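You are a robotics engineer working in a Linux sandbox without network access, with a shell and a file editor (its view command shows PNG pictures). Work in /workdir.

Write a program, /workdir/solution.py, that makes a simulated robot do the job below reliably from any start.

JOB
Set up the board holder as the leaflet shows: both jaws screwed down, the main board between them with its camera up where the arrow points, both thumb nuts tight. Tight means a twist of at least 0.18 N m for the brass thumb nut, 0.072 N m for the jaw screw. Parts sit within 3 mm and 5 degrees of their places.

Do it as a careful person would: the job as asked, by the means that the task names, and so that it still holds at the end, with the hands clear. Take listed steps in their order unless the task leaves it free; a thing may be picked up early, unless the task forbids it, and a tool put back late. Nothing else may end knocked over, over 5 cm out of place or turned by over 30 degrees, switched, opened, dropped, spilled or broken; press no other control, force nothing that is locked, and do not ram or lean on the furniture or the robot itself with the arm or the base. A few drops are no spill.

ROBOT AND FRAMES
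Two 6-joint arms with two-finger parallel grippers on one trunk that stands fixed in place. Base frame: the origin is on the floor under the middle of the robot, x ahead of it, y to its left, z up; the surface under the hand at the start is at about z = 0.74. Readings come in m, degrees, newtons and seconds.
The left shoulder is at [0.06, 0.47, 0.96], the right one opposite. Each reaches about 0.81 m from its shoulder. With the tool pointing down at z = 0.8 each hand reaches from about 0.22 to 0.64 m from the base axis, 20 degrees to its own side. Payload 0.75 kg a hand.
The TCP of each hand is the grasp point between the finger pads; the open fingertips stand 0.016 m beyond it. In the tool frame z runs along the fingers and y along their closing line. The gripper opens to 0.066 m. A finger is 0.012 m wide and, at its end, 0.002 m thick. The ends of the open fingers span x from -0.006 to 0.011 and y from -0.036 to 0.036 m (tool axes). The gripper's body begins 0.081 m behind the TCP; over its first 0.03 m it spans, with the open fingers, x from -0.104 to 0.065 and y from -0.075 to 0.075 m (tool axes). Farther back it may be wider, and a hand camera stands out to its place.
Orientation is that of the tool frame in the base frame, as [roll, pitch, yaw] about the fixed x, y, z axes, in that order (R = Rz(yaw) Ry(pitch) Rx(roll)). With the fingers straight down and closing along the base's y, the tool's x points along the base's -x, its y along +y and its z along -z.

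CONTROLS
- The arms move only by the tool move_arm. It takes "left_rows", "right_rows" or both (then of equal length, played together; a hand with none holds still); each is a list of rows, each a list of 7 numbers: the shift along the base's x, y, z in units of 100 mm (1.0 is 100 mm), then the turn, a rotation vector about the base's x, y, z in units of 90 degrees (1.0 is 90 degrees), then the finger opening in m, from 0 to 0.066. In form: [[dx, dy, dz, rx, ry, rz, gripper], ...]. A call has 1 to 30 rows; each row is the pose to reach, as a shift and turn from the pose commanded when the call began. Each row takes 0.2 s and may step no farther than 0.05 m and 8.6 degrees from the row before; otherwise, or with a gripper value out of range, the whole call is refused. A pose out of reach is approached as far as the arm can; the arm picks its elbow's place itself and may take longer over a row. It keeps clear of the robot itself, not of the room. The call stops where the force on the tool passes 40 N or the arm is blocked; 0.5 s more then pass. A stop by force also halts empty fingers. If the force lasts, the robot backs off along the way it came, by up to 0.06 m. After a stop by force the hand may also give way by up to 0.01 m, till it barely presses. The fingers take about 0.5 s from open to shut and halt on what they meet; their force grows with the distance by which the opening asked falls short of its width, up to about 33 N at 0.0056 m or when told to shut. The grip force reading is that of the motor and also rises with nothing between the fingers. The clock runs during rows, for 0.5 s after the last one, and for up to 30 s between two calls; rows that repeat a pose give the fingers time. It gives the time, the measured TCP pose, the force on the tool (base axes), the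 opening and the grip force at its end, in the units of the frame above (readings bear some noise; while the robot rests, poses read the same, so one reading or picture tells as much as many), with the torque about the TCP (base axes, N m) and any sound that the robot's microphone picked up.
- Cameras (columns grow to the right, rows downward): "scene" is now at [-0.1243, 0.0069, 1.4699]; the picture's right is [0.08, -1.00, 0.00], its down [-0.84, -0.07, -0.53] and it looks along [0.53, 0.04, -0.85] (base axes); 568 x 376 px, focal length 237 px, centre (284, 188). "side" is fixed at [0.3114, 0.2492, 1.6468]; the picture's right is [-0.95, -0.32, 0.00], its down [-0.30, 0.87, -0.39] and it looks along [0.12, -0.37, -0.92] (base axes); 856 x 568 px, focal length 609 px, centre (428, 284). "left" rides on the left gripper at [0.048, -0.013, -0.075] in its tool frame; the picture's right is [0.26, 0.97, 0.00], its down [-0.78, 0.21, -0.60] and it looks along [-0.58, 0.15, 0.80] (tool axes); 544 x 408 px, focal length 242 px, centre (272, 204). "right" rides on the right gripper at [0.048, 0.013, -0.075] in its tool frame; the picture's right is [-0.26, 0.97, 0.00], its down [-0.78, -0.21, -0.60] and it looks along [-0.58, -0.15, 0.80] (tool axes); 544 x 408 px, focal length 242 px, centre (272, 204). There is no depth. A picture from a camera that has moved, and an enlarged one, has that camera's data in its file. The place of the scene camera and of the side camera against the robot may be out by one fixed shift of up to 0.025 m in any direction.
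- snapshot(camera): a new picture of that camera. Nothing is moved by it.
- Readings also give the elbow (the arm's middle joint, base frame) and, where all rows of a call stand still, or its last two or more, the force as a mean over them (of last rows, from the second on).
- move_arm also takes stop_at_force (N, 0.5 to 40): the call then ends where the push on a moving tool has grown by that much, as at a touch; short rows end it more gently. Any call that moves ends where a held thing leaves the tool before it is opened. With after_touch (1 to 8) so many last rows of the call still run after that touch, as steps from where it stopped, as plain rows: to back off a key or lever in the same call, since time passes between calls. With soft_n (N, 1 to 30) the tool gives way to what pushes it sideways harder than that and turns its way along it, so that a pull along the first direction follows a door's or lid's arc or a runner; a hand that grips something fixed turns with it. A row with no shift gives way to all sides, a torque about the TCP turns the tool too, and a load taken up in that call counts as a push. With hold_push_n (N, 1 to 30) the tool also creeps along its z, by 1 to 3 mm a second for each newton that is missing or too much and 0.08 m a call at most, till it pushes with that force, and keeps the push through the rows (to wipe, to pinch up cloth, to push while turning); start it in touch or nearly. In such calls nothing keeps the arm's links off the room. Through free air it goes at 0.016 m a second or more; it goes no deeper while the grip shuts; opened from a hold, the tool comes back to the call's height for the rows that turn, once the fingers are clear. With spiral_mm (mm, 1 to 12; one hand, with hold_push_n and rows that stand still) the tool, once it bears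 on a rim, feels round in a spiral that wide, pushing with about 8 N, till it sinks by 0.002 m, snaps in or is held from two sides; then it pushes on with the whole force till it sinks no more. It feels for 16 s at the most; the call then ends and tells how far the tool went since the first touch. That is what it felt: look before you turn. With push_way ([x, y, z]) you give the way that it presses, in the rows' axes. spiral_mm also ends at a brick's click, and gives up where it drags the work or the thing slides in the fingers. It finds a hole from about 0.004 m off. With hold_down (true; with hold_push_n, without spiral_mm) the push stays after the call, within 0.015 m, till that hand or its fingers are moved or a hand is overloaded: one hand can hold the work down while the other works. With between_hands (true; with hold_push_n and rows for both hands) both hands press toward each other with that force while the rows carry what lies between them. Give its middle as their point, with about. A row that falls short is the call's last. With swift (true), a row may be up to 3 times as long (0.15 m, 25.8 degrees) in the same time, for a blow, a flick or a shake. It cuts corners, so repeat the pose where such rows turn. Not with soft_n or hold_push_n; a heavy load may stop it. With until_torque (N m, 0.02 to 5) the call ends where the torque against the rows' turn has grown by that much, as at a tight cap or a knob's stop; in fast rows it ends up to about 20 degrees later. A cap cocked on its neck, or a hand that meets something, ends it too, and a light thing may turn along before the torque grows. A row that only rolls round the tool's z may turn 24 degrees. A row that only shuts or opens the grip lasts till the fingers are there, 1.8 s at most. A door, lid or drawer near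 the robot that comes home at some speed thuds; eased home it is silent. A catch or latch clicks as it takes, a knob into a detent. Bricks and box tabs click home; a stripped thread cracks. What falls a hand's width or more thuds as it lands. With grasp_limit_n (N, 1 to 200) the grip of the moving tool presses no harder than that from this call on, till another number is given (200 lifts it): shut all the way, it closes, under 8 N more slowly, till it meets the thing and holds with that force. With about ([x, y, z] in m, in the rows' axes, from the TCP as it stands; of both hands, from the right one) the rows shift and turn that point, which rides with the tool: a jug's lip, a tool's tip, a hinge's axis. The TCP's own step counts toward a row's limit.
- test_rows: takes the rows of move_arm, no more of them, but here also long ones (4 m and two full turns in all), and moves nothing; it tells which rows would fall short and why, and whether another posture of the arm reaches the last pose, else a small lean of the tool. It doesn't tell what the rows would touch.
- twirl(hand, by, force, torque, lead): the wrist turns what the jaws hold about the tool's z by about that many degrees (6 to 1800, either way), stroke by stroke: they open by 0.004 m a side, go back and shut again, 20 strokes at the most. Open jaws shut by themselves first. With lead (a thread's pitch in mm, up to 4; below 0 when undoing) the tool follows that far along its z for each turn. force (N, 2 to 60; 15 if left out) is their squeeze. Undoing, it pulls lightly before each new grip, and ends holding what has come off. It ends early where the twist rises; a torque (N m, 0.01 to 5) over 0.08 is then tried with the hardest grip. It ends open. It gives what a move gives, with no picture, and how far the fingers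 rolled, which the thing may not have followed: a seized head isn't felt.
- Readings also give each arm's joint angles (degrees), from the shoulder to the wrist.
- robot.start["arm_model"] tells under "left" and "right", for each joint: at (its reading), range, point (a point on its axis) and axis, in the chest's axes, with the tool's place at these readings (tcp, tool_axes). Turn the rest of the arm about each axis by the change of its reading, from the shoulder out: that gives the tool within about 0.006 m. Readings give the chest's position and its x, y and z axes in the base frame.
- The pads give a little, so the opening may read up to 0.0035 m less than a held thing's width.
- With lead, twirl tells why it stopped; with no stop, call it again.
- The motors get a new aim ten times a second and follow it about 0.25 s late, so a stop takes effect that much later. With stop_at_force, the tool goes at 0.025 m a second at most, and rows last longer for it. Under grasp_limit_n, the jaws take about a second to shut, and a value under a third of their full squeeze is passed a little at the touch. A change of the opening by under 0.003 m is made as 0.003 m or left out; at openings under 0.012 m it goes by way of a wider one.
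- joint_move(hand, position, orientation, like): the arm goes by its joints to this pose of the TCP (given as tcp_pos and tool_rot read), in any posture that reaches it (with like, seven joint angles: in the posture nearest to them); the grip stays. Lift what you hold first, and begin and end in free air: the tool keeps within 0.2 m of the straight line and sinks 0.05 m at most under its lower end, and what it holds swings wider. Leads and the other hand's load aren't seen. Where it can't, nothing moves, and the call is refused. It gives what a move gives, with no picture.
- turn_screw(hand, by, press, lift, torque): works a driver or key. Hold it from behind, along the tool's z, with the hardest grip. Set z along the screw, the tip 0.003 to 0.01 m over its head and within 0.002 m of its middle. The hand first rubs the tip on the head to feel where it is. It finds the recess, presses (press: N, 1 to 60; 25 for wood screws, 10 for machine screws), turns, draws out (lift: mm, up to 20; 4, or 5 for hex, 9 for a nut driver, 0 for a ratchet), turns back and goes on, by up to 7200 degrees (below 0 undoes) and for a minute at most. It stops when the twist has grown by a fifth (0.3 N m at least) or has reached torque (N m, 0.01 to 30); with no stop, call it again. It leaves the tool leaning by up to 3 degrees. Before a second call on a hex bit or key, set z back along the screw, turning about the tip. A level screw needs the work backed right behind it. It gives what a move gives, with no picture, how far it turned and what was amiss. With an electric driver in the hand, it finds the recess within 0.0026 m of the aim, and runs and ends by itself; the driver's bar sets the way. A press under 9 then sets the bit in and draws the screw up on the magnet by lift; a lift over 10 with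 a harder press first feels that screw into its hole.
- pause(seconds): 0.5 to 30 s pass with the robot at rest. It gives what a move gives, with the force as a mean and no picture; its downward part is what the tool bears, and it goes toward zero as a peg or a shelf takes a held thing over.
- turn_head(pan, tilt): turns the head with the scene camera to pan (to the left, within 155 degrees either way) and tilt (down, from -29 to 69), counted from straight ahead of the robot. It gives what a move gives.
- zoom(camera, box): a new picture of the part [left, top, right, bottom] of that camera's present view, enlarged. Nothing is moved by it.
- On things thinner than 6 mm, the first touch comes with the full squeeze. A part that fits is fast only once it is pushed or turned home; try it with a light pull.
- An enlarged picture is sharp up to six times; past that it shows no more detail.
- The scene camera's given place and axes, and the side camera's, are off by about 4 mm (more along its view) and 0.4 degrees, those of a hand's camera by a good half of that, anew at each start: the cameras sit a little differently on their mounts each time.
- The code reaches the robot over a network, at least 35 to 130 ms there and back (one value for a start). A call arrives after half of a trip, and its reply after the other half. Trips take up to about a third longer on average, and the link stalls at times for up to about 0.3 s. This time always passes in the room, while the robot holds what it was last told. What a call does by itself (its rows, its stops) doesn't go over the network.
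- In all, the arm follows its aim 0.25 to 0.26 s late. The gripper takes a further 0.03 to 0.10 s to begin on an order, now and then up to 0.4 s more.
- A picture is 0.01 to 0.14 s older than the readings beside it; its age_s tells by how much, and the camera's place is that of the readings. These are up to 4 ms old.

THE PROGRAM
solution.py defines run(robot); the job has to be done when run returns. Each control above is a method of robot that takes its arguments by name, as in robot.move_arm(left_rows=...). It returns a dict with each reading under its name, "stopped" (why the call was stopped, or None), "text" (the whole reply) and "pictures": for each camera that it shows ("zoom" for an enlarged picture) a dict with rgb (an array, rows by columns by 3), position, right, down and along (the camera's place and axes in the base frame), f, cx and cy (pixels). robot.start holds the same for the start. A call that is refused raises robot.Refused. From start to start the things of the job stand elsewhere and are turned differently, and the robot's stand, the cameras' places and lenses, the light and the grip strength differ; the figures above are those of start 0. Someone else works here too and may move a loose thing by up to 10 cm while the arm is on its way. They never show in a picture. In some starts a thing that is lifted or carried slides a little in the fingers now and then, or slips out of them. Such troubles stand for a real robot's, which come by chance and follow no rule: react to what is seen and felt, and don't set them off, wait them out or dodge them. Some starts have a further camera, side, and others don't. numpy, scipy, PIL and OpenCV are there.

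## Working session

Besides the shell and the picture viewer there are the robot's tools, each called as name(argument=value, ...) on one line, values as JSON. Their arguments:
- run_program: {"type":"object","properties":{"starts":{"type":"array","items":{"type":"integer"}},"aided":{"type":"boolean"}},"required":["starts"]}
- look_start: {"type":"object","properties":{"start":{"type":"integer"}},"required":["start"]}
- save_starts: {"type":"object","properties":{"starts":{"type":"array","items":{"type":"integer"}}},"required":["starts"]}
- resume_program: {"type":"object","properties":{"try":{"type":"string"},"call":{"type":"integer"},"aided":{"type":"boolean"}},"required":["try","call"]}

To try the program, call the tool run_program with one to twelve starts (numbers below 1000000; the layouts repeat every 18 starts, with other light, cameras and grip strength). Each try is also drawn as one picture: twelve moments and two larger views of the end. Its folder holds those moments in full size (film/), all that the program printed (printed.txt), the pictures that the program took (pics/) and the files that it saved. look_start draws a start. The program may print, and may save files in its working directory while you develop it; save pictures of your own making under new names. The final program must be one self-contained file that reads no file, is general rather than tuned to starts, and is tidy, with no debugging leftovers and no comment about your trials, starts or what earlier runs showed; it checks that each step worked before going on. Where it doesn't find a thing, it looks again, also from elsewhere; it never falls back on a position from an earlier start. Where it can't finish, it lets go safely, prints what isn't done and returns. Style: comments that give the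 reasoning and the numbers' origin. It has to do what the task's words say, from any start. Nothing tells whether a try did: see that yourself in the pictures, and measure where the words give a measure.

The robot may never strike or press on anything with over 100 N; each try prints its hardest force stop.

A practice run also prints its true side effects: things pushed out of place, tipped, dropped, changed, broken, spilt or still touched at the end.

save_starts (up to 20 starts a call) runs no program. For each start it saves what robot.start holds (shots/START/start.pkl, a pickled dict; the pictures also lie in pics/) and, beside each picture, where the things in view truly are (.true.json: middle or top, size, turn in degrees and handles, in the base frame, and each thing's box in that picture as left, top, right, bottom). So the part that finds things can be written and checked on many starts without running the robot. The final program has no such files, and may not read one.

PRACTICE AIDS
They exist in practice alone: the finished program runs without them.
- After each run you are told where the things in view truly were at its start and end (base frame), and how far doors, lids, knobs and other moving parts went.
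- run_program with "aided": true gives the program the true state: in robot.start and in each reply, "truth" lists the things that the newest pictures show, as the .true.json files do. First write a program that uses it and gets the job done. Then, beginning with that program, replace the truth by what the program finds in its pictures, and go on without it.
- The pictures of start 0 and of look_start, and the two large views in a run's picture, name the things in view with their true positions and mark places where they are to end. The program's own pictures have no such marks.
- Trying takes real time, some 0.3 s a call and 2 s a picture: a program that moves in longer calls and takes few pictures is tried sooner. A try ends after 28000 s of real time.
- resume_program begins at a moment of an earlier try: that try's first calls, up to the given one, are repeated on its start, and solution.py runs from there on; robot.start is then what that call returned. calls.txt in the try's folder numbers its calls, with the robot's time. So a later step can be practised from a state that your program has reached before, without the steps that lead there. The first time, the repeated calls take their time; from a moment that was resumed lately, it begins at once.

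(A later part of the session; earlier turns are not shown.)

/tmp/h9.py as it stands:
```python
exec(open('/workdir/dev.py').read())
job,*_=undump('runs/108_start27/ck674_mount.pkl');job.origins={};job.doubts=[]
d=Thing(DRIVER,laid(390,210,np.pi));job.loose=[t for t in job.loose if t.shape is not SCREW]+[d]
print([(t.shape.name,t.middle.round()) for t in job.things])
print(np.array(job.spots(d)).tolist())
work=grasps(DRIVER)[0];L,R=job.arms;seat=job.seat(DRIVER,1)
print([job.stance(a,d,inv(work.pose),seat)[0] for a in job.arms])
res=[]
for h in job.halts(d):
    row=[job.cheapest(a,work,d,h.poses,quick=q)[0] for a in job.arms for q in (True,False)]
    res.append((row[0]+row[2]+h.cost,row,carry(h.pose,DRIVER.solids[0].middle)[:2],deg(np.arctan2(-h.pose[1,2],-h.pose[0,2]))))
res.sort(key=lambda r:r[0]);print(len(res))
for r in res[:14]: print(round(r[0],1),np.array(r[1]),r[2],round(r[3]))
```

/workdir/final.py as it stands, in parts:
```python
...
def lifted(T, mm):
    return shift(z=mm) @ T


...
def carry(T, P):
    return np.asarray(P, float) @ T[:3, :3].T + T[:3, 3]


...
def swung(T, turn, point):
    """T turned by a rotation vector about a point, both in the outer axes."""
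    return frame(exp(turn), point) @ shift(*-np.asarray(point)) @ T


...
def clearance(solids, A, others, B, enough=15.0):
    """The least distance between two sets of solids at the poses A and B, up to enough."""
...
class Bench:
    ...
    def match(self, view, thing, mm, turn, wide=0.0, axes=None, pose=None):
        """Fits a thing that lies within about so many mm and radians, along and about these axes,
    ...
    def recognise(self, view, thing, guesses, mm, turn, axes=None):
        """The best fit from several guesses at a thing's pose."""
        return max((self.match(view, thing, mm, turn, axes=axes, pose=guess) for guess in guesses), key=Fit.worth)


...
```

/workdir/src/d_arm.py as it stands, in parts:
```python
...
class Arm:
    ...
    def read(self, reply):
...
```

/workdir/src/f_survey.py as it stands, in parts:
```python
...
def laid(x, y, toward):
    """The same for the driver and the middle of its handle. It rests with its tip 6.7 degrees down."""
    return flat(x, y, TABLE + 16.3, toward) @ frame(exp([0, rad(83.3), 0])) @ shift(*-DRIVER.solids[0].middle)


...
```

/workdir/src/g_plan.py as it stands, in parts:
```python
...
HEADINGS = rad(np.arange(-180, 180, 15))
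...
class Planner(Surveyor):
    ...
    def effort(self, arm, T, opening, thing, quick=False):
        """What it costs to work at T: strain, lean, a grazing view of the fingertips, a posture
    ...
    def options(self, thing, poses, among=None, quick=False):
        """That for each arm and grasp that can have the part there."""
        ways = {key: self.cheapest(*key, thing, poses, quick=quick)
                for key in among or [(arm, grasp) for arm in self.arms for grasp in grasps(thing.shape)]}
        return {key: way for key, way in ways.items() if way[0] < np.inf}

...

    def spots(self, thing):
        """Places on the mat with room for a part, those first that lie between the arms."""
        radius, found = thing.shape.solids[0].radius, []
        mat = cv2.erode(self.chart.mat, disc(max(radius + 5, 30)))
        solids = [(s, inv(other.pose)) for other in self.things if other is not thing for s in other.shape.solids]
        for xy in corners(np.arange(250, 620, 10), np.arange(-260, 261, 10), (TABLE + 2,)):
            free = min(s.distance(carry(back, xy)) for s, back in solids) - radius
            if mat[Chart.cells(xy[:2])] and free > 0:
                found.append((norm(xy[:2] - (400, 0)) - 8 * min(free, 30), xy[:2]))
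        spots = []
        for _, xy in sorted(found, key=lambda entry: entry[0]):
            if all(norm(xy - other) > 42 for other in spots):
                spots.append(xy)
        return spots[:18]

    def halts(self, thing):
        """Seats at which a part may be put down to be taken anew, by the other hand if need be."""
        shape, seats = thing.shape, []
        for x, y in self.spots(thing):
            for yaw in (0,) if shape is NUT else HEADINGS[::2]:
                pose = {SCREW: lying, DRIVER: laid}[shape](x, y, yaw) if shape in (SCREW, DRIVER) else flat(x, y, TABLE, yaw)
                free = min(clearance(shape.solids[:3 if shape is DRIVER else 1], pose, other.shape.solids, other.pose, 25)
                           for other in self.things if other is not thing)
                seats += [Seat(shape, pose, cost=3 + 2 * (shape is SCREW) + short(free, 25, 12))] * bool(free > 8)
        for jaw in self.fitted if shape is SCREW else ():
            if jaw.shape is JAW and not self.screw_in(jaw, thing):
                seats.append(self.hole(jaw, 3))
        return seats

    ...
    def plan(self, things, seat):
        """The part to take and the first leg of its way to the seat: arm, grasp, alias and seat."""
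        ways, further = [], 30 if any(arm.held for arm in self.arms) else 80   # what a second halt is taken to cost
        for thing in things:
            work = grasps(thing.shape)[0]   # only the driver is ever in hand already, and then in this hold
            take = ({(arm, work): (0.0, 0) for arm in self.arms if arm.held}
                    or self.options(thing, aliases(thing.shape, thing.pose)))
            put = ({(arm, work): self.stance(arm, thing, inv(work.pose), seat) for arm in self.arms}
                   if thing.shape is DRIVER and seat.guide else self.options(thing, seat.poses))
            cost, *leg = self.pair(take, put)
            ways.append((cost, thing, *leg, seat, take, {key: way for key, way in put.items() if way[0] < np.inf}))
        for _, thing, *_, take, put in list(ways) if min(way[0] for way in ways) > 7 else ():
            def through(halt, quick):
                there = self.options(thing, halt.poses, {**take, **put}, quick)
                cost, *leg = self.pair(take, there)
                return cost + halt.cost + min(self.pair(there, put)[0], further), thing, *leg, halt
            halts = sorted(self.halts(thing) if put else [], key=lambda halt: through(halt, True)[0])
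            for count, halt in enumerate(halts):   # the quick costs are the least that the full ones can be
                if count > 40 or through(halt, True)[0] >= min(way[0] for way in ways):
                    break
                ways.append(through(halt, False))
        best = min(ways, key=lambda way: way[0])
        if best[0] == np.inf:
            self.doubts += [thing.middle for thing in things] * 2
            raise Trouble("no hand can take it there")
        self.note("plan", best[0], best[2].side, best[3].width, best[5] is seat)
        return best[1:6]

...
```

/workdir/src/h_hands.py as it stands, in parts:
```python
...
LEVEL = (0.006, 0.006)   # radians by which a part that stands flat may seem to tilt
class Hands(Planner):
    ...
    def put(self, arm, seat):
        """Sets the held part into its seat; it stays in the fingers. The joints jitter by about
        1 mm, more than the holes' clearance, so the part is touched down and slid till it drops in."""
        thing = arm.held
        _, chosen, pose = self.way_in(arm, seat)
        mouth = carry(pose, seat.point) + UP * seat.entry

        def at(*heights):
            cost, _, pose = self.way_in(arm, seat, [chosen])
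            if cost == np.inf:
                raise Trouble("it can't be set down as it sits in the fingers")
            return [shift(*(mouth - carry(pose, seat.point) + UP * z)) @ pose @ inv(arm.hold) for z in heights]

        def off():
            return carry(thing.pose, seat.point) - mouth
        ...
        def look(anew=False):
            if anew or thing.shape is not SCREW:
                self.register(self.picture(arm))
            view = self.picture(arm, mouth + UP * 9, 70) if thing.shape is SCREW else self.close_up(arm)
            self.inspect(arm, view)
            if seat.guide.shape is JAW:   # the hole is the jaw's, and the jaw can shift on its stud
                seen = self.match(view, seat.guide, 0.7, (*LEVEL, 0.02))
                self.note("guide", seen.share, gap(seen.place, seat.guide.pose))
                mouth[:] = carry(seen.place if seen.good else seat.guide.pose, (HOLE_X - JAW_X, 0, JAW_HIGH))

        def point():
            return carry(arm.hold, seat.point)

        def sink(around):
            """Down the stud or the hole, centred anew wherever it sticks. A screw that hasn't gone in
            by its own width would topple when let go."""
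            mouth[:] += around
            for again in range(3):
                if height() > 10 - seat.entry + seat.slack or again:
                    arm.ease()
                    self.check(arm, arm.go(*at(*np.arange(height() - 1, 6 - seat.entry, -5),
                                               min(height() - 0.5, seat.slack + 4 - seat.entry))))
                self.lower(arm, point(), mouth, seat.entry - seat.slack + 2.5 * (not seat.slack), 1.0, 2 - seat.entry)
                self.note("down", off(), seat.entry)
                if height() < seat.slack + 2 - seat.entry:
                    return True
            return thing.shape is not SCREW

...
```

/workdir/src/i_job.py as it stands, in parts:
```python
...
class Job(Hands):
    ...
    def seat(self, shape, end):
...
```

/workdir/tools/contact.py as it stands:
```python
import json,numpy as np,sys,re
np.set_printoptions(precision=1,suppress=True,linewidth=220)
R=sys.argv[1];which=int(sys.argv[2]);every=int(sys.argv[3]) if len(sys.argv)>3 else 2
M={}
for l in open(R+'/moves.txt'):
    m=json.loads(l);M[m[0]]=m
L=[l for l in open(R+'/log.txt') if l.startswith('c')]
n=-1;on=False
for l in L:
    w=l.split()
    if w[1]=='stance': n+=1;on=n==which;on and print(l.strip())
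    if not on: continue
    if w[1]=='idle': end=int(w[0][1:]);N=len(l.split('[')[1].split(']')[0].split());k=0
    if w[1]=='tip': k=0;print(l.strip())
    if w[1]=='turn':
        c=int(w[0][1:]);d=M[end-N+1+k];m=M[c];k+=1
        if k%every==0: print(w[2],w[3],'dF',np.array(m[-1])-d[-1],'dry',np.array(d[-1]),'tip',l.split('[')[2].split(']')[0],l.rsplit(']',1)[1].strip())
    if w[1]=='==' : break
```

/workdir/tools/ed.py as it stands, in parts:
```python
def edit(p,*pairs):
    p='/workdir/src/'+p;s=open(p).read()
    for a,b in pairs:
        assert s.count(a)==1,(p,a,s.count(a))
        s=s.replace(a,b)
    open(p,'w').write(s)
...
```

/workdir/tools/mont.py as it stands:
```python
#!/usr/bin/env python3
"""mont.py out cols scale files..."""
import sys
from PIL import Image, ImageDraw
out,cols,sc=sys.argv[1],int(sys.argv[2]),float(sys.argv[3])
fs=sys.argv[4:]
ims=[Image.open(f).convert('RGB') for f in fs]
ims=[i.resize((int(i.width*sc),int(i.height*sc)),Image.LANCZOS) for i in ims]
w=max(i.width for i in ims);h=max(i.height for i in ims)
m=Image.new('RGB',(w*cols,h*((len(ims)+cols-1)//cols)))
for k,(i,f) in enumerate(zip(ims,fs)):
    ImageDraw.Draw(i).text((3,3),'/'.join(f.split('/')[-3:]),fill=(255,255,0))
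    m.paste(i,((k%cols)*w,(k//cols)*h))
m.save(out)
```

resume_program(try="108_start33", call=1499, aided=true)

```text
start 33: the program ran to its end; ended at 2029 s after 292 calls; force stops 0; side effects: none; picture: runs/109_start33/film.png
truly, at the start (base frame, m): blue holder jaw middle [0.625, 0.121, 0.748], turned -156.0 degrees; blue holder jaw middle [0.59, -0.319, 0.748], turned -2.0 degrees; green main board middle [0.453, -0.169, 0.742], turned -121.0 degrees; jaw screw middle [0.52, 0.155, 0.755], turned -90.0 degrees; jaw screw middle [0.52, 0.119, 0.755], turned -90.0 degrees; brass thumb nut middle [0.46, -0.258, 0.746], turned -113.0 degrees; brass thumb nut middle [0.393, -0.279, 0.746], turned -65.0 degrees; stubby screwdriver middle [0.437, 0.108, 0.756], turned -98.0 degrees
truly, at the end (base frame, m): blue holder jaw middle [0.585, -0.009, 0.762], turned 91.0 degrees; blue holder jaw middle [0.585, -0.146, 0.762], turned -89.0 degrees; green main board middle [0.453, -0.169, 0.742], turned -121.0 degrees; jaw screw middle [0.585, -0.166, 0.759], turned -64.0 degrees; jaw screw middle [0.585, 0.01, 0.759], turned -156.0 degrees; brass thumb nut middle [0.46, -0.258, 0.746], turned -113.0 degrees; brass thumb nut middle [0.393, -0.279, 0.746], turned -65.0 degrees; stubby screwdriver middle [0.439, 0.11, 0.756], turned -98.0 degrees
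```

```bash
cd /workdir && tools/sum.sh runs/109_start33; python tools/contact.py runs/109_start33 0 2; cat >> /tmp/h9.py <<'P'
print('right work:')
for r in sorted(res,key=lambda r:r[1][2])[:14]: print(np.array(r[1]),r[2],round(r[3]))
print('grid')
for x in range(260,620,30):
  row=''
  for y in range(240,-300,-30):
    best=np.inf
    for yaw in rad(np.arange(0,181,15)):
        T=laid(x,y,yaw+np.pi)
        if job.effort(R,T@work.pose,50,d,True)<8 and min(clearance(DRIVER.solids,T,o.shape.solids,o.pose,25) for o in job.things if o is not d)>8:
            best=min(best,job.effort(R,T@work.pose,50,d))
    row+=' .' if best==np.inf else '%2d'%min(best,99)
  print(x,row)
P
python /tmp/h9.py | tail -28
```

```text
## runs/109_start33
c1499 driver -1 t=0/1516: p20 pick l (h80l-43) held0.71#3 stance12,12,3,11,15,-95 idle-0.09..0.19 held0.71#6 [19 steps max0.33 -29,-120>-29,-156] held0.70#8 
c1599 driver 1 t=1814/1646: p21 put p10 pick r (h178l-42) held0.71#11 stance3,4,4,4,95,-25 idle-0.04..0.15 held0.70#13 held0.71#15 [17 steps max0.34 -29,-156>-64,-156] 
c1718 driver 0 t=1944/1753: p10 put p0 pick l (h0l0) put end t=2026/1821
c1526 stance 12.60 12.05 3.01 11.02 15.00 -95.00
c1531 tip [2.6 -2.1 31.5] [44.2 -0.6 53.0]
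c1556 tip [-1.0 -1.6 12.5] [44.3 -0.6 53.0]
c1560 tip [1.3 -1.3 7.3] [44.3 -0.6 52.9]
c1575 tip [0.2 0.1 -1.7] [44.4 -0.7 52.9]
5 0.05 dF [-4.3  5.1  8.6] dry [ 15.2 -21.3  -6.9] tip 0.2 -0.2 -2.2 -29.0 -120.0
-5 0.07 dF [-4.   5.1  7.9] dry [ 14.9 -19.3  -6.4] tip -0.3 0.1 -2.3 -29.0 -121.0
-15 -0.02 dF [-4.8  5.4 10.4] dry [ 14.1 -17.   -7.1] tip -0.9 0.7 -2.2 -29.0 -121.0
-25 0.01 dF [-5.8  5.9  9.8] dry [ 15.3 -17.5  -5.8] tip -0.6 0.9 -2.2 -29.0 -121.0
-35 0.01 dF [ 7.6 -8.7 10.3] dry [ 2.8 -2.6 -7. ] tip -0.2 1.0 -2.3 -29.0 -121.0
-45 0.05 dF [-24.6  21.9  19.5] dry [ 16.3 -13.9  -5.7] tip 1.1 0.0 -3.3 -29.0 -122.0
-55 0.12 dF [ 6.6 -7.4  8.6] dry [-12.1   9.6   1.9] tip 1.3 -0.1 -3.1 -29.0 -131.0
-65 0.23 dF [ 6.4 -5.7 10.1] dry [-15.2  10.7   1.9] tip 0.8 1.5 -3.3 -29.0 -141.0
-75 0.32 dF [ 5.4 -3.5 11.1] dry [-15.2  10.2   1.1] tip 0.9 1.7 -3.3 -29.0 -151.0
c1597 tip [0.0 -0.5 -2.8] [43.2 -1.6 53.4]
right work:
[ inf  inf 1.34  inf] [470.   0.] 90
[ inf  inf 1.39  inf] [470. -50.] 90
[ inf  inf 1.41  inf] [400. 100.] 90
[ inf  inf 1.42  inf] [ 470. -100.] 90
[1.26  inf 1.5   inf] [400. 100.] 30
[1.25  inf 1.68  inf] [450.  80.] 30
[1.79  inf 2.16  inf] [480.  50.] 30
[ inf  inf 4.77  inf] [450.  80.] 90
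[ inf  inf 5.33  inf] [480.  50.] 90
[1.42  inf  inf  inf] [450.  80.] 0
[inf inf inf inf] [450.  80.] 60
[inf inf inf inf] [450.  80.] 120
[inf inf inf inf] [450.  80.] 150
[inf inf inf inf] [450.  80.] -180
grid
260  . . . . . . . . . . . . . . . . . .
290  . . . . . . . . . . . . 8 8 7 7 7 7
320  . . . . . . . . . . . . . . . . 7 7
350  . . . . . . . . . . . . . . . . 6 6
380  . . . . . . . . . . . . . . . . . 7
410  . . . . . 7 . . . . . . . . . . 8 7
440  . . . . . . . . . . . . . . . . 7 7
470  . . . . . .10 7 . . . 9 . . 8 7 7 7
500  . . . . . . . . . . . . . . . . . .
530  . . . . . . . . . . . . . . . . . .
560  . . . . . . . . . . . . . . . . . .
590  . . . . . . . . . . . . . . . . . .
```

```bash
cd /workdir && python - <<'P'
exec(open('tools/ed.py').read())
edit('g_plan.py',
("""    def spots(self, thing):
        \"\"\"Places on the mat with room for a part, those first that lie between the arms.\"\"\"""",
"""    def spots(self, thing, apart):
        \"\"\"Places on the mat with room for a part, those first that lie between the arms.\"\"\""""),
("if all(norm(xy - other) > 42 for other in spots):","if all(norm(xy - other) > apart for other in spots):"),
("return spots[:18]","return spots[:round((180 / apart) ** 2)]"),
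("""        shape, seats = thing.shape, []
        for x, y in self.spots(thing):
            for yaw in (0,) if shape is NUT else HEADINGS[::2]:
""","""        shape, seats = thing.shape, []
        for x, y in self.spots(thing, 28 if shape is DRIVER else 42):   # its slanting hold fits in few places
            for yaw in {NUT: (0,), DRIVER: HEADINGS}.get(shape, HEADINGS[::2]):
"""),
("""                if count > 40 or through(halt, True)[0] >= min(way[0] for way in ways):
                    break
                ways.append(through(halt, False))
""","""                best = min(way[0] for way in ways)
                if count > 40 + len(halts) / 8 or through(halt, True)[0] >= best:
                    break
                if best > further or self.options(thing, halt.poses, put):
                    ways.append(through(halt, False))
"""))
P
(python tools/drvplan.py 11 7 9 10 12 > /tmp/p1.txt 2>&1 &) ; python tools/drvplan.py 0 1 2 3 6  | cut -c1-200; sleep 20; cut -c1-200 /tmp/p1.txt
```

```text
0 27s l DRIVE[10] t404 9..-109 | l g0[25]>(260,140,105) | r DRIVE[15] t707 104..-14 | r g0[10]>(260,-20,150) | l g3[0]>(328,244,-102)
1 39s l g14[15]>(290,70,-150) | l DRIVE[10] t404 0..-119 | l g0[20]>(400,120,29) | r DRIVE[9] t0 4..-115 | r g0[12]>(400,120,29) | l g14[3]>(223,194,-58)
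2 25s l g16[23]>(540,0,74) | r DRIVE[11] t404 119..0 | r DRIVE[2] t0 4..-115 | r g0[19]>(540,0,74) | l g16[9]>(208,186,-83)
3 40s l g3[13]>(340,180,135) | l DRIVE[10] t404 20..-99 | l g0[21]>(370,140,45) | r DRIVE[11] t404 99..-19 | r g0[11]>(320,-80,135) | l g2[1]>(344,185,-71)
6 20s l DRIVE[13] t404 -69..-180 | l DRIVE[3] t0 0..-114 | l g0[7]>(300,290,-90)
11 40s l DRIVE[21] t1203 15..-95 | l g0[20]>(410,80,15) | r DRIVE[10] t404 95..-24 | r g0[10]>(410,80,15) | l g3[0]>(422,186,-67)
7 46s l DRIVE[10] t400 15..-100 | l g0[23]>(360,130,90) | r DRIVE[13] t707 99..-19 | r g0[10]>(320,130,105) | l g3[0]>(447,249,-121)
9 31s l g15[18]>(250,140,-165) | l DRIVE[10] t404 0..-119 | l g0[19]>(250,140,120) | r DRIVE[9] t0 4..-115 | r g0[17]>(470,30,90) | l g14[6]>(216,207,-79)
10 30s l DRIVE[11] t404 4..-115 | l DRIVE[13] t1203 0..-109 | l g0[7]>(295,159,-91)
```

```bash
cd /workdir && awk '/^c(3[0-9][0-9]|4[0-4][0-9]) /' runs/108_start33/log.txt | grep -v " step " | cut -c1-130 | head -60; rm -f /tmp/a.png; python tools/mont.py /tmp/a.png 4 0.55 runs/108_start33/d0{33,34,35,36,37,38,39,40,41,42,43,44}.jpg
```

```text
c302 grip [1.3 0.3 -0.5 -0.3 -0.2 -0.1] 7.80 26.10
c304 held 0.78 72 [1.7 1.5 -1.9 0.8 -0.7 0.1] #31
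c304 == put right [584.6 -176.3 753.0] t=320/279
c308 reg r True [1.1 1.2 0.5 0.1 -0.2 0.0] (h-30 l34)
c309 held 0.86 78 [-0.06 -0.06 -0.08 -0.16 0.24 0.10] #32
c309 guide 0.92 [0.3 -0.9 -1.1 0.1 0.2 -0.2]
c311 reg r True [-0.29 -0.23 0.06 -0.06 0.05 0.08] (h-29 l34)
c312 held 0.78 70 [0.62 -0.45 -0.23 -0.46 -0.73 0.02] #33
c312 guide 1.00 [0.66 0.27 -0.38 0.27 -0.18 0.12]
c324 stop [-0.4 -0.1 -3.1]
c325 held 0.81 63 [-1.8 1.5 -0.0 3.5 4.2 -0.3] #34
c325 guide 1.00 [0.9 0.9 0.1 0.2 -0.3 0.0]
c325 caught? [-2.4 0.6 -3.6]
c329 down [-0.9 -0.7 -7.4] 12.80
c332 == sits right screw [584.6 -176.3 753.0] t=347/308
c333 reg r True [0.07 -0.08 -0.17 -0.01 0.03 -0.01] (h-28 l34)
c334 gauge 0.29 [0.7 1.2 2.0 4.9 2.2 0.0] #35
c336 reg r True [0.10 0.01 -0.22 -0.05 0.07 -0.06] (h-28 l34)
c337 gauge 0.25 [-0.9 1.7 5.0 4.2 1.6 0.0] #36
c339 reg r True [-0.03 -0.11 0.22 -0.05 0.04 -0.06] (h-28 l34)
c340 gauge 0.88 [4.4 1.3 0.8 0.8 0.8 -0.0] #37
c340 !! sits it sits askew
c352 survey rew(589,-175,763) nut(391,-288,747) nut(458,-268,747) ard(452,-178,741) ock(521,127,748) rew(521,145,754)
c352 plan 0.12 right 9.00 True
c355 reg r True [-0.34 -0.44 -0.05 -0.02 0.24 0.03] (h29 l9)
c356 gauge 0.80 [-0.0 -0.7 -1.3 -0.3 0.1 -0.0] #38
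c356 spot 0.80 [-0.0 -0.7 -1.3 -0.3 0.1 -0.0] #39
c356 == pick right screw (h29 l9) t=366/328
c358 reg r True [-0.44 -0.34 -0.36 -0.00 -0.10 -0.02] (h30 l9)
c359 gauge 0.91 [-0.4 -0.1 1.6 -0.0 0.8 -0.0] #40
c359 spot 0.91 [-0.4 -0.1 1.6 -0.0 0.8 -0.0] #41
c370 grip [0.1 -0.4 0.6 -0.4 -1.1 0.1] 8.10 26.20
c372 held 0.88 78 [1.7 -0.4 -0.5 -1.4 -4.0 0.5] #42
c372 == put right [584.6 -176.3 753.0] t=380/338
c376 reg r True [-0.75 -0.32 -0.30 -0.01 -0.03 -0.04] (h0 l7)
c377 held 0.91 81 [-0.03 0.01 0.10 0.03 -0.15 -0.01] #43
c377 guide 0.06 [0.37 0.09 0.20 0.01 -0.02 -0.03]
c379 reg r True [-0.05 0.03 0.06 -0.02 -0.02 0.03] (h0 l6)
c380 held 0.90 80 [-0.10 0.02 0.16 0.01 0.02 0.00] #44
c380 guide 0.05 [-0.00 0.02 -0.15 -0.01 0.02 -0.34]
c397 stop [0.9 -0.2 2.0]
c398 held 0.89 80 [-0.9 0.3 -0.2 0.9 3.7 -0.1] #45
c398 guide 0.06 [-0.24 -0.11 -0.25 0.02 0.01 0.01]
c398 caught? [-0.0 0.1 1.9]
c401 held 0.89 80 [-0.09 0.02 0.15 0.09 -0.05 -0.03] #46
c401 guide 0.05 [0.47 0.09 0.20 0.03 -0.03 -0.21]
c403 reg r True [-0.30 -0.09 0.22 0.00 -0.03 0.01] (h0 l10)
c404 held 0.88 81 [-1.0 -0.1 0.2 -0.2 2.9 0.1] #47
c404 guide 0.08 [0.4 -0.4 0.1 -0.0 -0.0 0.9]
c416 stop [1.5 -0.5 0.8]
c417 held 0.87 83 [-5.3 0.1 1.0 0.6 16.9 0.3] #48
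c417 guide 0.04 [-0.51 0.06 -0.47 0.05 0.03 -0.49]
c417 caught? [-3.7 -0.4 1.7]
c422 held 0.82 78 [-0.7 0.1 0.3 0.3 2.7 -0.1] #49
c422 guide 0.08 [-0.05 0.19 -0.15 0.00 0.01 -0.22]
c424 reg r True [-0.20 -0.45 0.07 -0.05 -0.01 0.03] (h0 l32)
c425 held 0.77 73 [-0.04 0.01 0.06 -0.01 -0.21 -0.03] #50
c425 guide 0.04 [-0.15 0.15 -0.16 0.00 -0.02 0.20]
c441 stop [0.7 0.4 1.9]
c442 held 0.80 75 [-0.0 0.5 0.1 1.4 0.1 -0.6] #51
```

View /tmp/a.png

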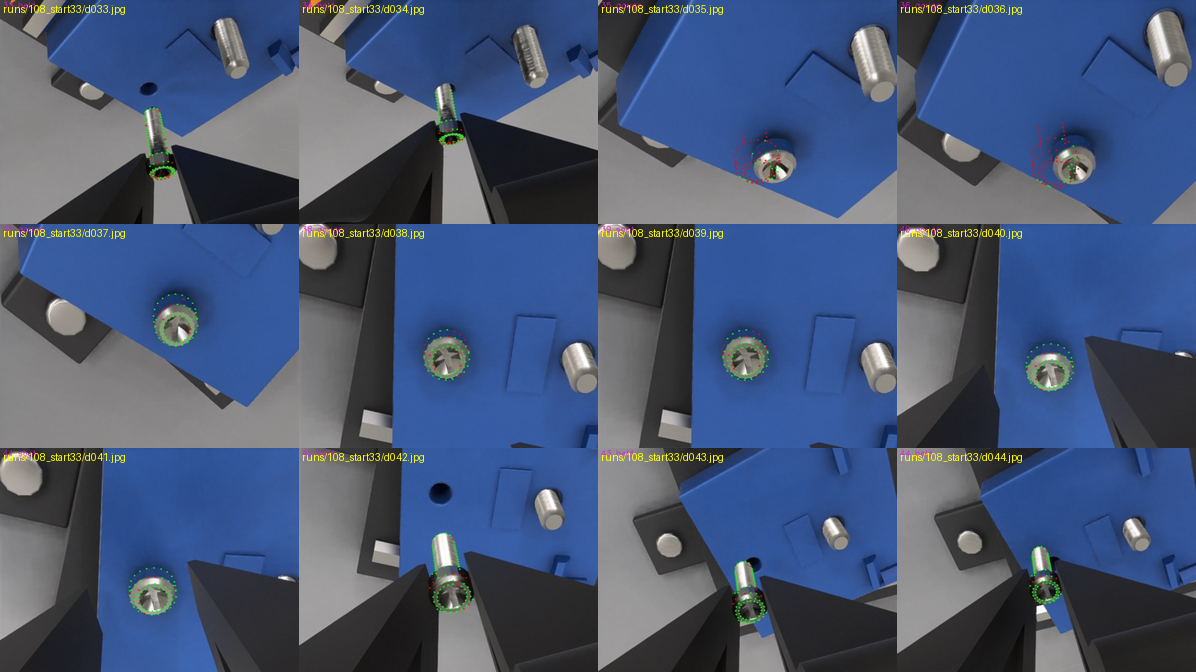

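```bash
cd /workdir && python - <<'P'
exec(open('tools/ed.py').read())
edit('h_hands.py',
("""                seen = self.match(view, seat.guide, 0.7, (*LEVEL, 0.02))
""","""                seen = self.match(view, seat.guide, 0.7, (*LEVEL, 0.02))
                if not seen.good:   # swung round it, perhaps onto a rail
                    stud = carry(seat.guide.pose, (STUD_X - JAW_X, 0, 0))
                    seen = self.recognise(view, seat.guide, [swung(lifted(seat.guide.pose, 1), UP * turn, stud)
                                                             for turn in rad(np.arange(-12, 13, 3))], 1, 0.04)
"""),
("""            by its own width would topple when let go.\"\"\"
            mouth[:] += around
""","""            by its own width would topple when let go; on its way it draws a shifted jaw into place.\"\"\"
            mouth[:] = nominal + around
"""),
("""        mouth = carry(pose, seat.point) + UP * seat.entry
""","""        nominal = carry(pose, seat.point) + UP * seat.entry
        mouth = nominal.copy()
"""))
P
ls runs/108_start33/ck3*; echo /workdir/runs/108_start33/ck372_put.pkl > resume.txt; cat > steps.py <<'P'
def _only_first():
    f=Job.tighten
    def g(self,*a): raise SystemExit('stop here')
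    Job.tighten=g
_only_first()
P
rm steps.txt
```

```text
runs/108_start33/ck304_put.pkl
runs/108_start33/ck3259_mount.pkl
runs/108_start33/ck3289_put.pkl
runs/108_start33/ck3326_tighten.pkl
runs/108_start33/ck372_put.pkl
```

resume_program(try="108_start33", call=372, aided=true)

```text
start 33: the program ran to its end; ended at 487 s after 98 calls; force stops 0; side effects: none; picture: runs/110_start33/film.png
truly, at the start (base frame, m): blue holder jaw middle [0.625, 0.121, 0.748], turned -156.0 degrees; blue holder jaw middle [0.59, -0.319, 0.748], turned -2.0 degrees; green main board middle [0.453, -0.169, 0.742], turned -121.0 degrees; jaw screw middle [0.52, 0.155, 0.755], turned -90.0 degrees; jaw screw middle [0.52, 0.119, 0.755], turned -90.0 degrees; brass thumb nut middle [0.46, -0.258, 0.746], turned -113.0 degrees; brass thumb nut middle [0.393, -0.279, 0.746], turned -65.0 degrees; stubby screwdriver middle [0.437, 0.108, 0.756], turned -98.0 degrees
truly, at the end (base frame, m): blue holder jaw middle [0.585, -0.008, 0.762], turned 90.0 degrees; blue holder jaw middle [0.585, -0.146, 0.762], turned -90.0 degrees; green main board middle [0.453, -0.169, 0.742], turned -121.0 degrees; jaw screw middle [0.52, 0.155, 0.755], turned -90.0 degrees; jaw screw middle [0.585, -0.166, 0.764], turned 109.0 degrees; brass thumb nut middle [0.46, -0.258, 0.746], turned -113.0 degrees; brass thumb nut middle [0.393, -0.279, 0.746], turned -65.0 degrees; leaflet middle [0.874, -0.035, 0.873], turned -78.0 degrees; stubby screwdriver middle [0.437, 0.108, 0.756], turned -98.0 degrees
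rsist
    self.upset, result = False, step()
                                ~~~~^^
  File "/workdir/src/i_job.py", line 203, in <lambda>
    self.persist("turning of the " + shape.name, lambda: self.tighten(thing), 3)
                                                         ~~~~~~~~~~~~^^^^^^^
  File "<string>", line 3, in g
SystemExit: stop here
```

```bash
cd /workdir; rm -f steps.py; grep -v " step " runs/110_start33/log.txt | grep -E "^c" | cut -c1-120 | head -40
```

```text
c372 == mount screw 1 t=0/208
c373 == put right [369.1 -180.0 742.5] t=381/210
c411 survey nut(391,-288,747) nut(458,-268,747) ard(452,-178,741) ock(521,127,748) rew(521,145,754) rew(367,-183,744)
c411 plan 2.80 right 9.00 True
c415 spot 0.89 [2.5 -0.5 0.0 0.0 0.0 0.0] #1
c415 == pick right screw (h170 l34) t=432/249
c417 spot 0.89 [0.70 0.10 0.00 0.00 0.00 0.00] #2
c430 grip [0.20 -0.61 -0.59 0.08 -0.26 0.17] 7.80 25.40
c432 held 0.84 59 [-1.8 -0.3 -1.5 0.2 -1.5 2.1] #3
c432 == put right [584.6 -176.3 753.0] t=447/259
c437 reg r True [-0.62 -0.04 -0.74 -0.09 0.14 0.14] (h-90 l-47)
c438 held 0.84 59 [-0.08 0.15 -0.31 0.09 0.10 -0.04] #4
c438 guide 1.00 [1.4 1.6 2.4 -0.1 1.5 10.2]
c440 reg r True [-0.12 0.02 0.25 -0.02 0.05 -0.01] (h-90 l-48)
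c441 held 0.93 65 [0.04 -0.13 0.26 -0.06 -0.00 -0.00] #5
c441 guide 0.86 [1.7 1.2 3.0 3.2 -0.5 9.5]
c458 stop [-2.8 -0.4 -5.2]
c459 held 0.85 56 [-0.03 -0.37 0.39 -0.60 0.34 -0.10] #6
c459 guide 0.94 [0.7 1.1 -0.3 0.7 -0.3 0.2]
c459 caught? [1.2 -0.9 -2.4]
c465 down [-0.7 -0.3 -7.2] 12.80
c468 == sits right screw [584.6 -176.3 753.0] t=486/294
c469 reg r True [-0.53 -0.00 -0.44 -0.04 0.07 0.08] (h-90 l-49)
c470 gauge 0.99 [0.37 -0.21 -0.01 -0.77 0.26 -0.00] #7
```

run_program(starts=[45,101,20,60,52,104], aided=true)

```text
start 45: the program ran to its end; ended at 2247 s after 1799 calls; force stops 0; side effects: none; picture: runs/111_start45/film.png
truly, at the start (base frame, m): blue holder jaw middle [0.476, 0.139, 0.748], turned -98.0 degrees; blue holder jaw middle [0.39, -0.258, 0.748], turned -4.0 degrees; green main board middle [0.266, 0.039, 0.742], turned -93.0 degrees; jaw screw middle [0.32, 0.155, 0.755], turned -90.0 degrees; jaw screw middle [0.32, 0.119, 0.755], turned -90.0 degrees; brass thumb nut middle [0.235, -0.176, 0.746], turned -57.0 degrees; brass thumb nut middle [0.239, -0.251, 0.746], turned -27.0 degrees; stubby screwdriver middle [0.227, 0.18, 0.756], turned -79.0 degrees; leaflet middle [0.614, -0.174, 0.873], turned -93.0 degrees
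truly, at the end (base frame, m): blue holder jaw middle [0.385, -0.008, 0.762], turned 90.0 degrees; blue holder jaw middle [0.385, -0.147, 0.762], turned -90.0 degrees; green main board middle [0.17, 0.045, 0.742], turned -92.0 degrees; jaw screw middle [0.385, 0.01, 0.759], turned 116.0 degrees; jaw screw middle [0.385, -0.166, 0.759], turned 82.0 degrees; brass thumb nut middle [0.235, -0.176, 0.746], turned -57.0 degrees; brass thumb nut middle [0.239, -0.251, 0.746], turned -27.0 degrees; stubby screwdriver middle [0.228, 0.182, 0.756], turned -78.0 degrees; yellow screwdriver middle [0.267, -0.785, 0.81], turned 137.0 degrees; leaflet middle [0.614, -0.174, 0.873], turned -93.0 degrees
The jaw: it slipped out of the fingers.
The driver's work: no hand can take it there.
The driver's work: no loose driver is to be had.
The driver's work: no hand can take it there.
The driver's work: no loose driver is to be had.
The board: it isn't where it was.
The board: no loose board is to be had.
The board: no loose board is to be had.
The board: no loose board is to be had.
The board: no loose board is to be had.
The board: no loose board is to be had.
The board: no loose board is to be had.
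Giving up, as the board can't be done. Not done: board, thumb nut, thumb nut.

start 101: the program ran to its end; ended at 3123 s after 2892 calls; force stops 0; side effects: none; picture: runs/111_start101/film.png
truly, at the start (base frame, m): blue holder jaw middle [0.588, 0.125, 0.748], turned -94.0 degrees; blue holder jaw middle [0.637, -0.33, 0.748], turned -6.0 degrees; green main board middle [0.41, -0.015, 0.748], turned -108.0 degrees; jaw screw middle [0.504, 0.086, 0.743], turned -147.0 degrees; jaw screw middle [0.52, 0.119, 0.755], turned -90.0 degrees; brass thumb nut middle [0.531, -0.25, 0.746], turned -55.0 degrees; brass thumb nut middle [0.467, -0.237, 0.746], turned -107.0 degrees; stubby screwdriver middle [0.438, 0.161, 0.756], turned -67.0 degrees
truly, at the end (base frame, m): blue holder jaw middle [0.585, -0.008, 0.762], turned 91.0 degrees; blue holder jaw middle [0.585, -0.146, 0.762], turned -90.0 degrees; green main board middle [0.585, -0.078, 0.768], turned -90.0 degrees; jaw screw middle [0.585, 0.01, 0.759], turned 153.0 degrees; jaw screw middle [0.585, -0.165, 0.759], turned -179.0 degrees; brass thumb nut middle [0.585, -0.137, 0.773], turned 59.0 degrees; brass thumb nut middle [0.585, -0.018, 0.773], turned 122.0 degrees; stubby screwdriver middle [0.439, 0.162, 0.756], turned -67.0 degrees

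start 20: the program ran to its end; ended at 3704 s after 3001 calls; force stops 0; side effects: none; picture: runs/111_start20/film.png
truly, at the start (base frame, m): blue holder jaw middle [0.437, 0.116, 0.748], turned -167.0 degrees; blue holder jaw middle [0.426, -0.259, 0.748], turned -33.0 degrees; green main board middle [0.287, 0.013, 0.742], turned -123.0 degrees; jaw screw middle [0.32, 0.155, 0.755], turned -90.0 degrees; jaw screw middle [0.32, 0.119, 0.755], turned -90.0 degrees; brass thumb nut middle [0.303, -0.218, 0.746], turned -80.0 degrees; brass thumb nut middle [0.272, -0.362, 0.746], turned -66.0 degrees; stubby screwdriver middle [0.217, 0.159, 0.756], turned -83.0 degrees
truly, at the end (base frame, m): blue holder jaw middle [0.385, -0.009, 0.762], turned 90.0 degrees; blue holder jaw middle [0.384, -0.147, 0.762], turned -90.0 degrees; green main board middle [0.385, -0.078, 0.768], turned -90.0 degrees; jaw screw middle [0.385, -0.166, 0.759], turned 101.0 degrees; brass thumb nut middle [0.385, -0.018, 0.773], turned 40.0 degrees; brass thumb nut middle [0.385, -0.138, 0.773], turned -71.0 degrees; stubby screwdriver middle [0.217, 0.159, 0.756], turned -83.0 degrees; yellow screwdriver middle [0.267, -0.785, 0.81], turned 137.0 degrees; key row one to three middle [0.385, 0.772, 0.754], turned -90.0 degrees; star key row middle [0.425, 0.772, 0.754], turned -90.0 degrees
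The driver's work: no hand can take it there.
The driver's work: no loose driver is to be had.
The driver's work: no hand can take it there.
The driver's work: no loose driver is to be had.
The driver's work: no hand can take it there.
The driver's work: no loose driver is to be had.
The driver's work: no hand can take it there.
The driver's work: no loose driver is to be had.
The driver's work: no hand can take it there.
The driver's work: no loose driver is to be had.
The driver's work: no hand can take it there.
The driver's work: no loose driver is to be had.
The driver's work: no hand can take it there.
The driver's work: no loose driver is to be had.
Not done: the driver's work.
The driver's work: no hand can take it there.
The driver's work: no loose driver is to be had.
The driver's work: no hand can take it there.
The driver's work: no loose driver is to be had.
The driver's work: no hand can take it there.
The driver's work: no loose driver is to be had.
The driver's work: no hand can take it there.
The driver's work: no loose driver is to be had.
The driver's work: no hand can take it there.
The driver's work: no loose driver is to be had.
The driver's work: no hand can take it there.
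The driver's work: no loose driver is to be had.
The driver's work: no hand can take it there.
The driver's work: no loose driver is to be had.
Not done: the driver's work.

start 60: the program ran to its end; ended at 2149 s after 1640 calls; force stops 1, the hardest at 58 N; side effects: none; picture: runs/111_start60/film.png
truly, at the start (base frame, m): blue holder jaw middle [0.443, 0.269, 0.748], turned -177.0 degrees; blue holder jaw middle [0.459, -0.175, 0.748], turned -16.0 degrees; green main board middle [0.316, 0.036, 0.748], turned -94.0 degrees; jaw screw middle [0.37, 0.255, 0.755], turned -90.0 degrees; jaw screw middle [0.37, 0.219, 0.755], turned -90.0 degrees; brass thumb nut middle [0.274, -0.116, 0.746], turned -11.0 degrees; brass thumb nut middle [0.273, -0.166, 0.746], turned -116.0 degrees; stubby screwdriver middle [0.305, 0.262, 0.756], turned -90.0 degrees; leaflet middle [0.706, 0.036, 0.873], turned -102.0 degrees
truly, at the end (base frame, m): blue holder jaw middle [0.435, 0.092, 0.762], turned 90.0 degrees; blue holder jaw middle [0.435, -0.047, 0.762], turned -91.0 degrees; green main board middle [0.435, 0.023, 0.768], turned -90.0 degrees; jaw screw middle [0.435, -0.066, 0.759], turned 19.0 degrees; jaw screw middle [0.435, 0.111, 0.759], turned -22.0 degrees; brass thumb nut middle [0.435, 0.082, 0.773], turned -2.0 degrees; brass thumb nut middle [0.435, -0.037, 0.773], turned -20.0 degrees; stubby screwdriver middle [0.306, 0.265, 0.756], turned -91.0 degrees; yellow screwdriver middle [0.318, -0.685, 0.81], turned 137.0 degrees
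The turning of the thumb nut: the left arm was stopped: stopped in row 22 (left hand): the force on the tool passed its limit at 58 N (the readings are from after the stop); the commanded pose is now the measured one.

start 52: the program ran to its end; ended at 2273 s after 1936 calls; force stops 0; side effects: none; picture: runs/111_start52/film.png
truly, at the start (base frame, m): blue holder jaw middle [0.584, 0.278, 0.748], turned -176.0 degrees; blue holder jaw middle [0.599, -0.121, 0.748], turned 16.0 degrees; green main board middle [0.325, -0.026, 0.742], turned -100.0 degrees; jaw screw middle [0.42, 0.305, 0.755], turned -90.0 degrees; jaw screw middle [0.42, 0.269, 0.755], turned -90.0 degrees; brass thumb nut middle [0.314, -0.113, 0.746], turned -106.0 degrees; brass thumb nut middle [0.412, -0.202, 0.746], turned -55.0 degrees; stubby screwdriver middle [0.309, 0.194, 0.756], turned -61.0 degrees; leaflet middle [0.777, 0.147, 0.873], turned -87.0 degrees
truly, at the end (base frame, m): blue holder jaw middle [0.485, 0.141, 0.762], turned 90.0 degrees; blue holder jaw middle [0.485, 0.003, 0.762], turned -90.0 degrees; green main board middle [0.484, 0.072, 0.768], turned -90.0 degrees; jaw screw middle [0.485, -0.016, 0.759], turned 47.0 degrees; jaw screw middle [0.485, 0.16, 0.759], turned -50.0 degrees; brass thumb nut middle [0.485, 0.132, 0.773], turned -101.0 degrees; brass thumb nut middle [0.485, 0.012, 0.773], turned 73.0 degrees; yellow screwdriver middle [0.367, -0.635, 0.81], turned 137.0 degrees; stubby screwdriver middle [0.31, 0.194, 0.756], turned -62.0 degrees

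start 104: the program ran to its end; ended at 3280 s after 3271 calls; force stops 2, the hardest at 40 N; side effects: none; picture: runs/111_start104/film.png
truly, at the start (base frame, m): blue holder jaw middle [0.543, 0.156, 0.748], turned 21.0 degrees; blue holder jaw middle [0.545, -0.291, 0.748], turned -19.0 degrees; green main board middle [0.385, -0.151, 0.748], turned -89.0 degrees; jaw screw middle [0.47, 0.155, 0.755], turned -90.0 degrees; jaw screw middle [0.453, 0.043, 0.743], turned 9.0 degrees; brass thumb nut middle [0.467, -0.216, 0.746], turned -99.0 degrees; brass thumb nut middle [0.562, -0.374, 0.746], turned -98.0 degrees; stubby screwdriver middle [0.374, 0.051, 0.756], turned -69.0 degrees; leaflet middle [0.721, -0.089, 0.873], turned -90.0 degrees
truly, at the end (base frame, m): blue holder jaw middle [0.476, -0.048, 0.758], turned -180.0 degrees; blue holder jaw middle [0.535, -0.146, 0.762], turned -90.0 degrees; green main board middle [0.534, -0.077, 0.763], turned -90.0 degrees; jaw screw middle [0.535, -0.166, 0.759], turned -23.0 degrees; jaw screw middle [0.535, 0.01, 0.759], turned -45.0 degrees; brass thumb nut middle [0.467, -0.216, 0.746], turned -99.0 degrees; brass thumb nut middle [0.562, -0.374, 0.746], turned -98.0 degrees; stubby screwdriver middle [0.377, 0.054, 0.756], turned -70.0 degrees; yellow screwdriver middle [0.417, -0.785, 0.81], turned 137.0 degrees
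The screw: it isn't to be seen in its place.
The driver's return: it isn't where it was.
The board: it isn't to be seen in its place.
The board: it sits askew.
The board: it sits askew.
The board: it isn't to be seen in its place.
The board: it isn't to be seen in its place.
The board: it sits askew.
The board: it sits askew.
The board: it sits askew.
The board: it sits askew.
The board: it sits askew.
The board: it sits askew.
Giving up, as the board can't be done. Not done: board, thumb nut, thumb nut.
```

```bash
cd /workdir; tools/sum.sh runs/111_start{45,101,60,52,104} | sed 's/scan scan scan scan scan scan scan scan scan scan/SCANS/g' | cut -c1-900
```

```text
## runs/111_start45
c16 jaw -1 t=11/15: p-0 p-0 pick l (h-8l0) put <<c57 STOP stopped in row 1 (left hand): the held thing left the tool; the commanded pose is now the measured on>> <<c57 !! put it slipped out of the fingers>> p-0 pick l (h58l-13) put cd-27.6 
c132 jaw 1 t=139/108: p-0 p-0 pick r (h85l0) put cd-27.6 
c204 screw 1 t=212/160: p0 pick r (h60l20) held0.58#20 put held0.53#21 held0.58#22 cheld0.70#24 cd-7.6 sweep r[10 190 10] run15 care0  
c489 screw -1 t=627/489: p0 pick l (h-104l0) put cd-8.2 sweep l[10 10 -170] run15 care0  
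c761 driver -1 t=1037/845: SCANS SCANS SCANS p17 pick l (h-80l0) spot0.68#53 put p9 pick l (h-15l-43) held0.68#57 stance3,4,4,4,5,-115 held0.71#58 idle-0.05..0.25 held0.69#59 held0.70#61 [17 steps max0.34 147,112>117,112] held0.70#62 
c1193 driver 1 t=1552/1364: p20 put p10 pick r (h-59l-42) held0.68#65 stance2,0,0,0,-160,80 held0.66#66 idle0.01..0.22 held0.70#67 held0.69#68 held0.71#69 [9 steps max0.38 116,115>116,83] 
c1297 driver 0 t=1687/1501: p15 put p4 pick l (h29l0) spot0.70#72 put scan scan scan scan scan 
c1418 board 0 t=1818/1615: p0 spot0.00#74 SCANS SCANS SCANS SCANS SCANS SCANS <<c1797 !! mount the board can't be done>> end t=2247/1905
## runs/111_start101
c17 jaw -1 t=12/17: p13 p14 pick l (h-3l20) put-mat p7 p9 pick r (h90l41) put cd-27.2 
c156 jaw 1 t=163/128: p0 pick r (h-96l-15) put cd-28.3 
c227 screw 1 t=229/176: p9 pick l (h44l35) put ccd-8.1 p4 pick r (h-165l-42) put ccd-7.8 sweep r[20 100 -10] run25 care0  
c696 screw -1 t=775/593: p10 pick l (h-150l0) put-mat p4 pick l (h29l42) put cd-9.4 sweep l[41 340 290] run48 care0  
c1428 driver -1 t=1538/1163: p21 pick l (h112l-43) held0.69#70 stance13,12,3,9,15,-90 held0.71#71 idle-0.03..0.18 held0.71#73 held0.71#74 [11 steps max0.35 -176,-159>153,-159] 
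c1523 driver 1 t=1653/1291: p21 put p9 pick r (h-165l-42) spot0.71#77 stance3,4,4,4,95,-25 idle-0.06..0.19 [4 steps max0.36 153,-165>153,-179] 
c1631 driver 0 t=1779/1402: p10 put p0 pick l (h-165l0) held0.70#86 put 
c1712 board 0 t=1878/1482: p2 pick r (h161l-31) put cd-4.3 
c1772 thumb nut -1 t=1928/1521: p2 pick r (h-14l-36) put cd-8.5 sweep r[35 70 10] idle-0.05..0.10 run30 care9 t.06 t.10 t.09 t.08 t.09 t.19 t.37 t.36 t.34 
c2484 thumb nut 1 t=2644/1946: p0 pick r (h44l-14) put cd-8.9 sweep r[20 90 -30] idle-0.03..0.14 run14 care6 t.07 t.07 t.08 t.27 t.34 t.40 end t=3122/2279
## runs/111_start60
c16 jaw -1 t=12/16: p-0 p-0 pick l (h93l0) put cd-28.0 
c88 jaw 1 t=88/65: p-0 p-0 pick r (h74l0) put cd-27.9 
c168 screw 1 t=167/120: p1 pick l (h179l19) put cd-7.3 sweep r[10 170 -10] gauge0.71#22 run13 care0  
c434 screw -1 t=548/410: p0 pick l (h-30l0) put cd-7.8 sweep l[10 350 170] run15 care0  
c706 driver -1 t=953/723: p14 pick l (h88l-43) held0.69#48 stance7,4,4,4,90,-15 held0.70#49 idle0.07..0.24 held0.70#51 held0.67#52 [7 steps max0.33 52,7>52,-22] held0.70#53 
c794 driver 1 t=1061/840: p4 stance3,0,0,0,5,-110 idle-0.03..0.15 [18 steps max0.37 52,-22>18,-22] 
c866 driver 0 t=1142/945: p11 put p1 pick l (h29l20) put 
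c941 board 0 t=1228/1030: p0 pick l (h-93l10) put cd-3.7 
c993 thumb nut -1 t=1276/1068: p0 pick l (h73l-15) put cd-8.2 sweep l[0 100 -80] idle-0.05..0.08 <<c1269 STOP stopped in row 1 (left hand): the held thing left the tool; the commanded pose is now the measured >> <<c1288 STOP stopped in row 22 (left hand): the force on the tool passed its limit at 58 N (the readings are fro>> <<c1288 !! tighten the left arm was stopped: stopped in row 22 (left hand): the force on the tool passed its lim>> run10 care5 t.08 t.12 t.34 t.35 t.27 sweep l[0 20 -160] idle-0.06..0.07 
c1375 thumb nut 1 t=1774/1417: p0 pick r (h63l0) put cd-9.2 sweep r[0 70 -110] idle-0.04..0.06 run10 care8 t.34 t.40 t.36 t.07 t.15 t.38 t.57 t.36 end t=2148/1709
## runs/111_start52
c16 jaw -1 t=11/16: p-0 p-0 pick l (h93l0) put cd-27.8 
c94 jaw 1 t=84/63: p4 p4 pick r (h15l20) put-mat p1 pick r (h90l-27) put cd-27.4 
c213 screw 1 t=216/167: p1 pick l (h-165l20) put cd-9.1 sweep r[28 100 -10] <<c575 STOP stopped in row 16 (right hand): the held thing left the tool; the commanded pose is now the measured>> run23 care0  
c596 screw -1 t=681/539: p0 pick l (h30l0) put cd-7.1 sweep l[10 350 170] run15 care0  
c856 driver -1 t=1052/840: p20 spot0.69#50 pick l (h-61l0) put p17 pick l (h-75l-43) held0.68#55 stance6,7,7,7,20,-100 idle-0.03..0.18 held0.70#59 [17 steps max0.36 79,-28>79,-50] held0.71#60 
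c1008 driver 1 t=1218/1005: p3 stance3,0,0,0,10,-110 held0.71#61 idle-0.02..0.11 held0.71#63 [14 steps max0.36 79,-50>46,-50] 
c1076 driver 0 t=1285/1082: p10 put p0 pick l (h104l0) spot0.71#67 put 
c1150 board 0 t=1373/1170: p0 pick l (h-100l9) put ccd-4.3 
c1222 thumb nut -1 t=1427/1212: p0 pick l (h92l-14) put cd-9.7 sweep l[0 110 -70] idle-0.08..0.11 run10 care5 t.10 t.12 t.42 t.40 t.37 
c1514 thumb nut 1 t=1800/1450: p1 pick r (h-104l20) put cd-9.4 sweep l[28 10 -110] idle-0.07..0.04 run14 care6 t.13 t.09 t.06 t.37 t.37 t.43 end t=2273/1759
## runs/111_start104
c18 jaw -1 t=10/14: p4 p3 pick l (h111l-36) put cd-27.9 
c101 jaw 1 t=96/71: p-0 p-0 pick r (h-109l0) put ccd-27.9 
c187 screw 1 t=182/132: p5 pick l (h89l28) put cd-7.2 p1 pick r (h59l27) put held0.62#29 held0.64#31 cd-9.3 sweep r[10 170 -10] <<c966 STOP stopped in row 1 (right hand): the force on the tool passed its limit at 40 N (the readings are from>> <<c967 STOP stopped in row 5 (right hand): the force on the tool passed its limit at 40 N (the readings are from>> run35 care0  
c1060 screw -1 t=1222/1136: p9 pick l (h10l0) put-mat p3 pick l (h-175l34) held0.67#57 held0.69#58 put cd-7.1 gauge0.25#62 gauge0.08#63 gauge0.12#64 <<c1197 !! sits it isn't to be seen in its place>> p11 pick l (h-59l15) put-mat p4 pick r (h155l42) put cd-9.9 sweep l[28 350 280] run37 care0  
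c1827 driver -1 t=2034/1661: p13 pick l (h-69l0) put p10 pick l (h-75l-43) held0.70#91 stance3,3,0,4,15,-105 REGFAIL#92 idle-0.08..0.17 held0.71#95 [15 steps max0.83 -6,-26>-6,-45] 
c1968 driver 1 t=2214/1831: p23 put p11 pick r (h74l-42) stance6,7,7,7,100,-20 idle-0.08..0.21 [10 steps max0.41 -6,-45>-23,-45] REGFAIL#105 
c2076 driver 0 t=2332/1944: p10 put p0 spot0.67#107 p0 pick l (h-15l0) put-mat 
c2169 board 0 t=2445/2043: p1 pick r (h90l15) put cd-3.5 gauge0.24#117 gauge0.35#118 gauge0.56#119 <<c2232 !! sits it isn't to be seen in its place>> p0 pick r (h-91l-7) put cd-4.1 <<c2304 !! sits it sits askew>> p1 pick r (h0l9) put cd-4.1 <<c2372 !! sits it sits askew>> p1 REGFAIL#138 pick r (h179l-15) REGFAIL#140 put REGFAIL#143 REGFAIL#145 REGFAIL#147 cd-2.9 REGFAIL#149 gauge0.54#150 gauge0.52#151 gauge0.50#152 <<c2439 !! sits it isn't to be seen in its place>> p5 REGFAIL#153 pick r (h91l25) REGFAIL#155 put REGFAIL#158 REGFAIL#160 REGFAIL#162 cREGFAIL#164 REGFAIL#166 cREGFAIL#168 REGFAIL#170 cREGFAIL#172 REGFAIL#174 cREGFAIL#176 REGFAIL#178 REGFAIL#180 cd-4.2 REGFAIL#182 gauge0.22#183 REGFAIL#184 gauge0.61#185 gauge0.62#186 <<c2593 !! sits it isn't to be seen in its place>> p5 pick r (h178l-41) put cd-4.6 <<c2666 !! sits it sits askew>> p5 pick r (h90l2) put ccd-5.7 gauge0.67#204 gau
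```

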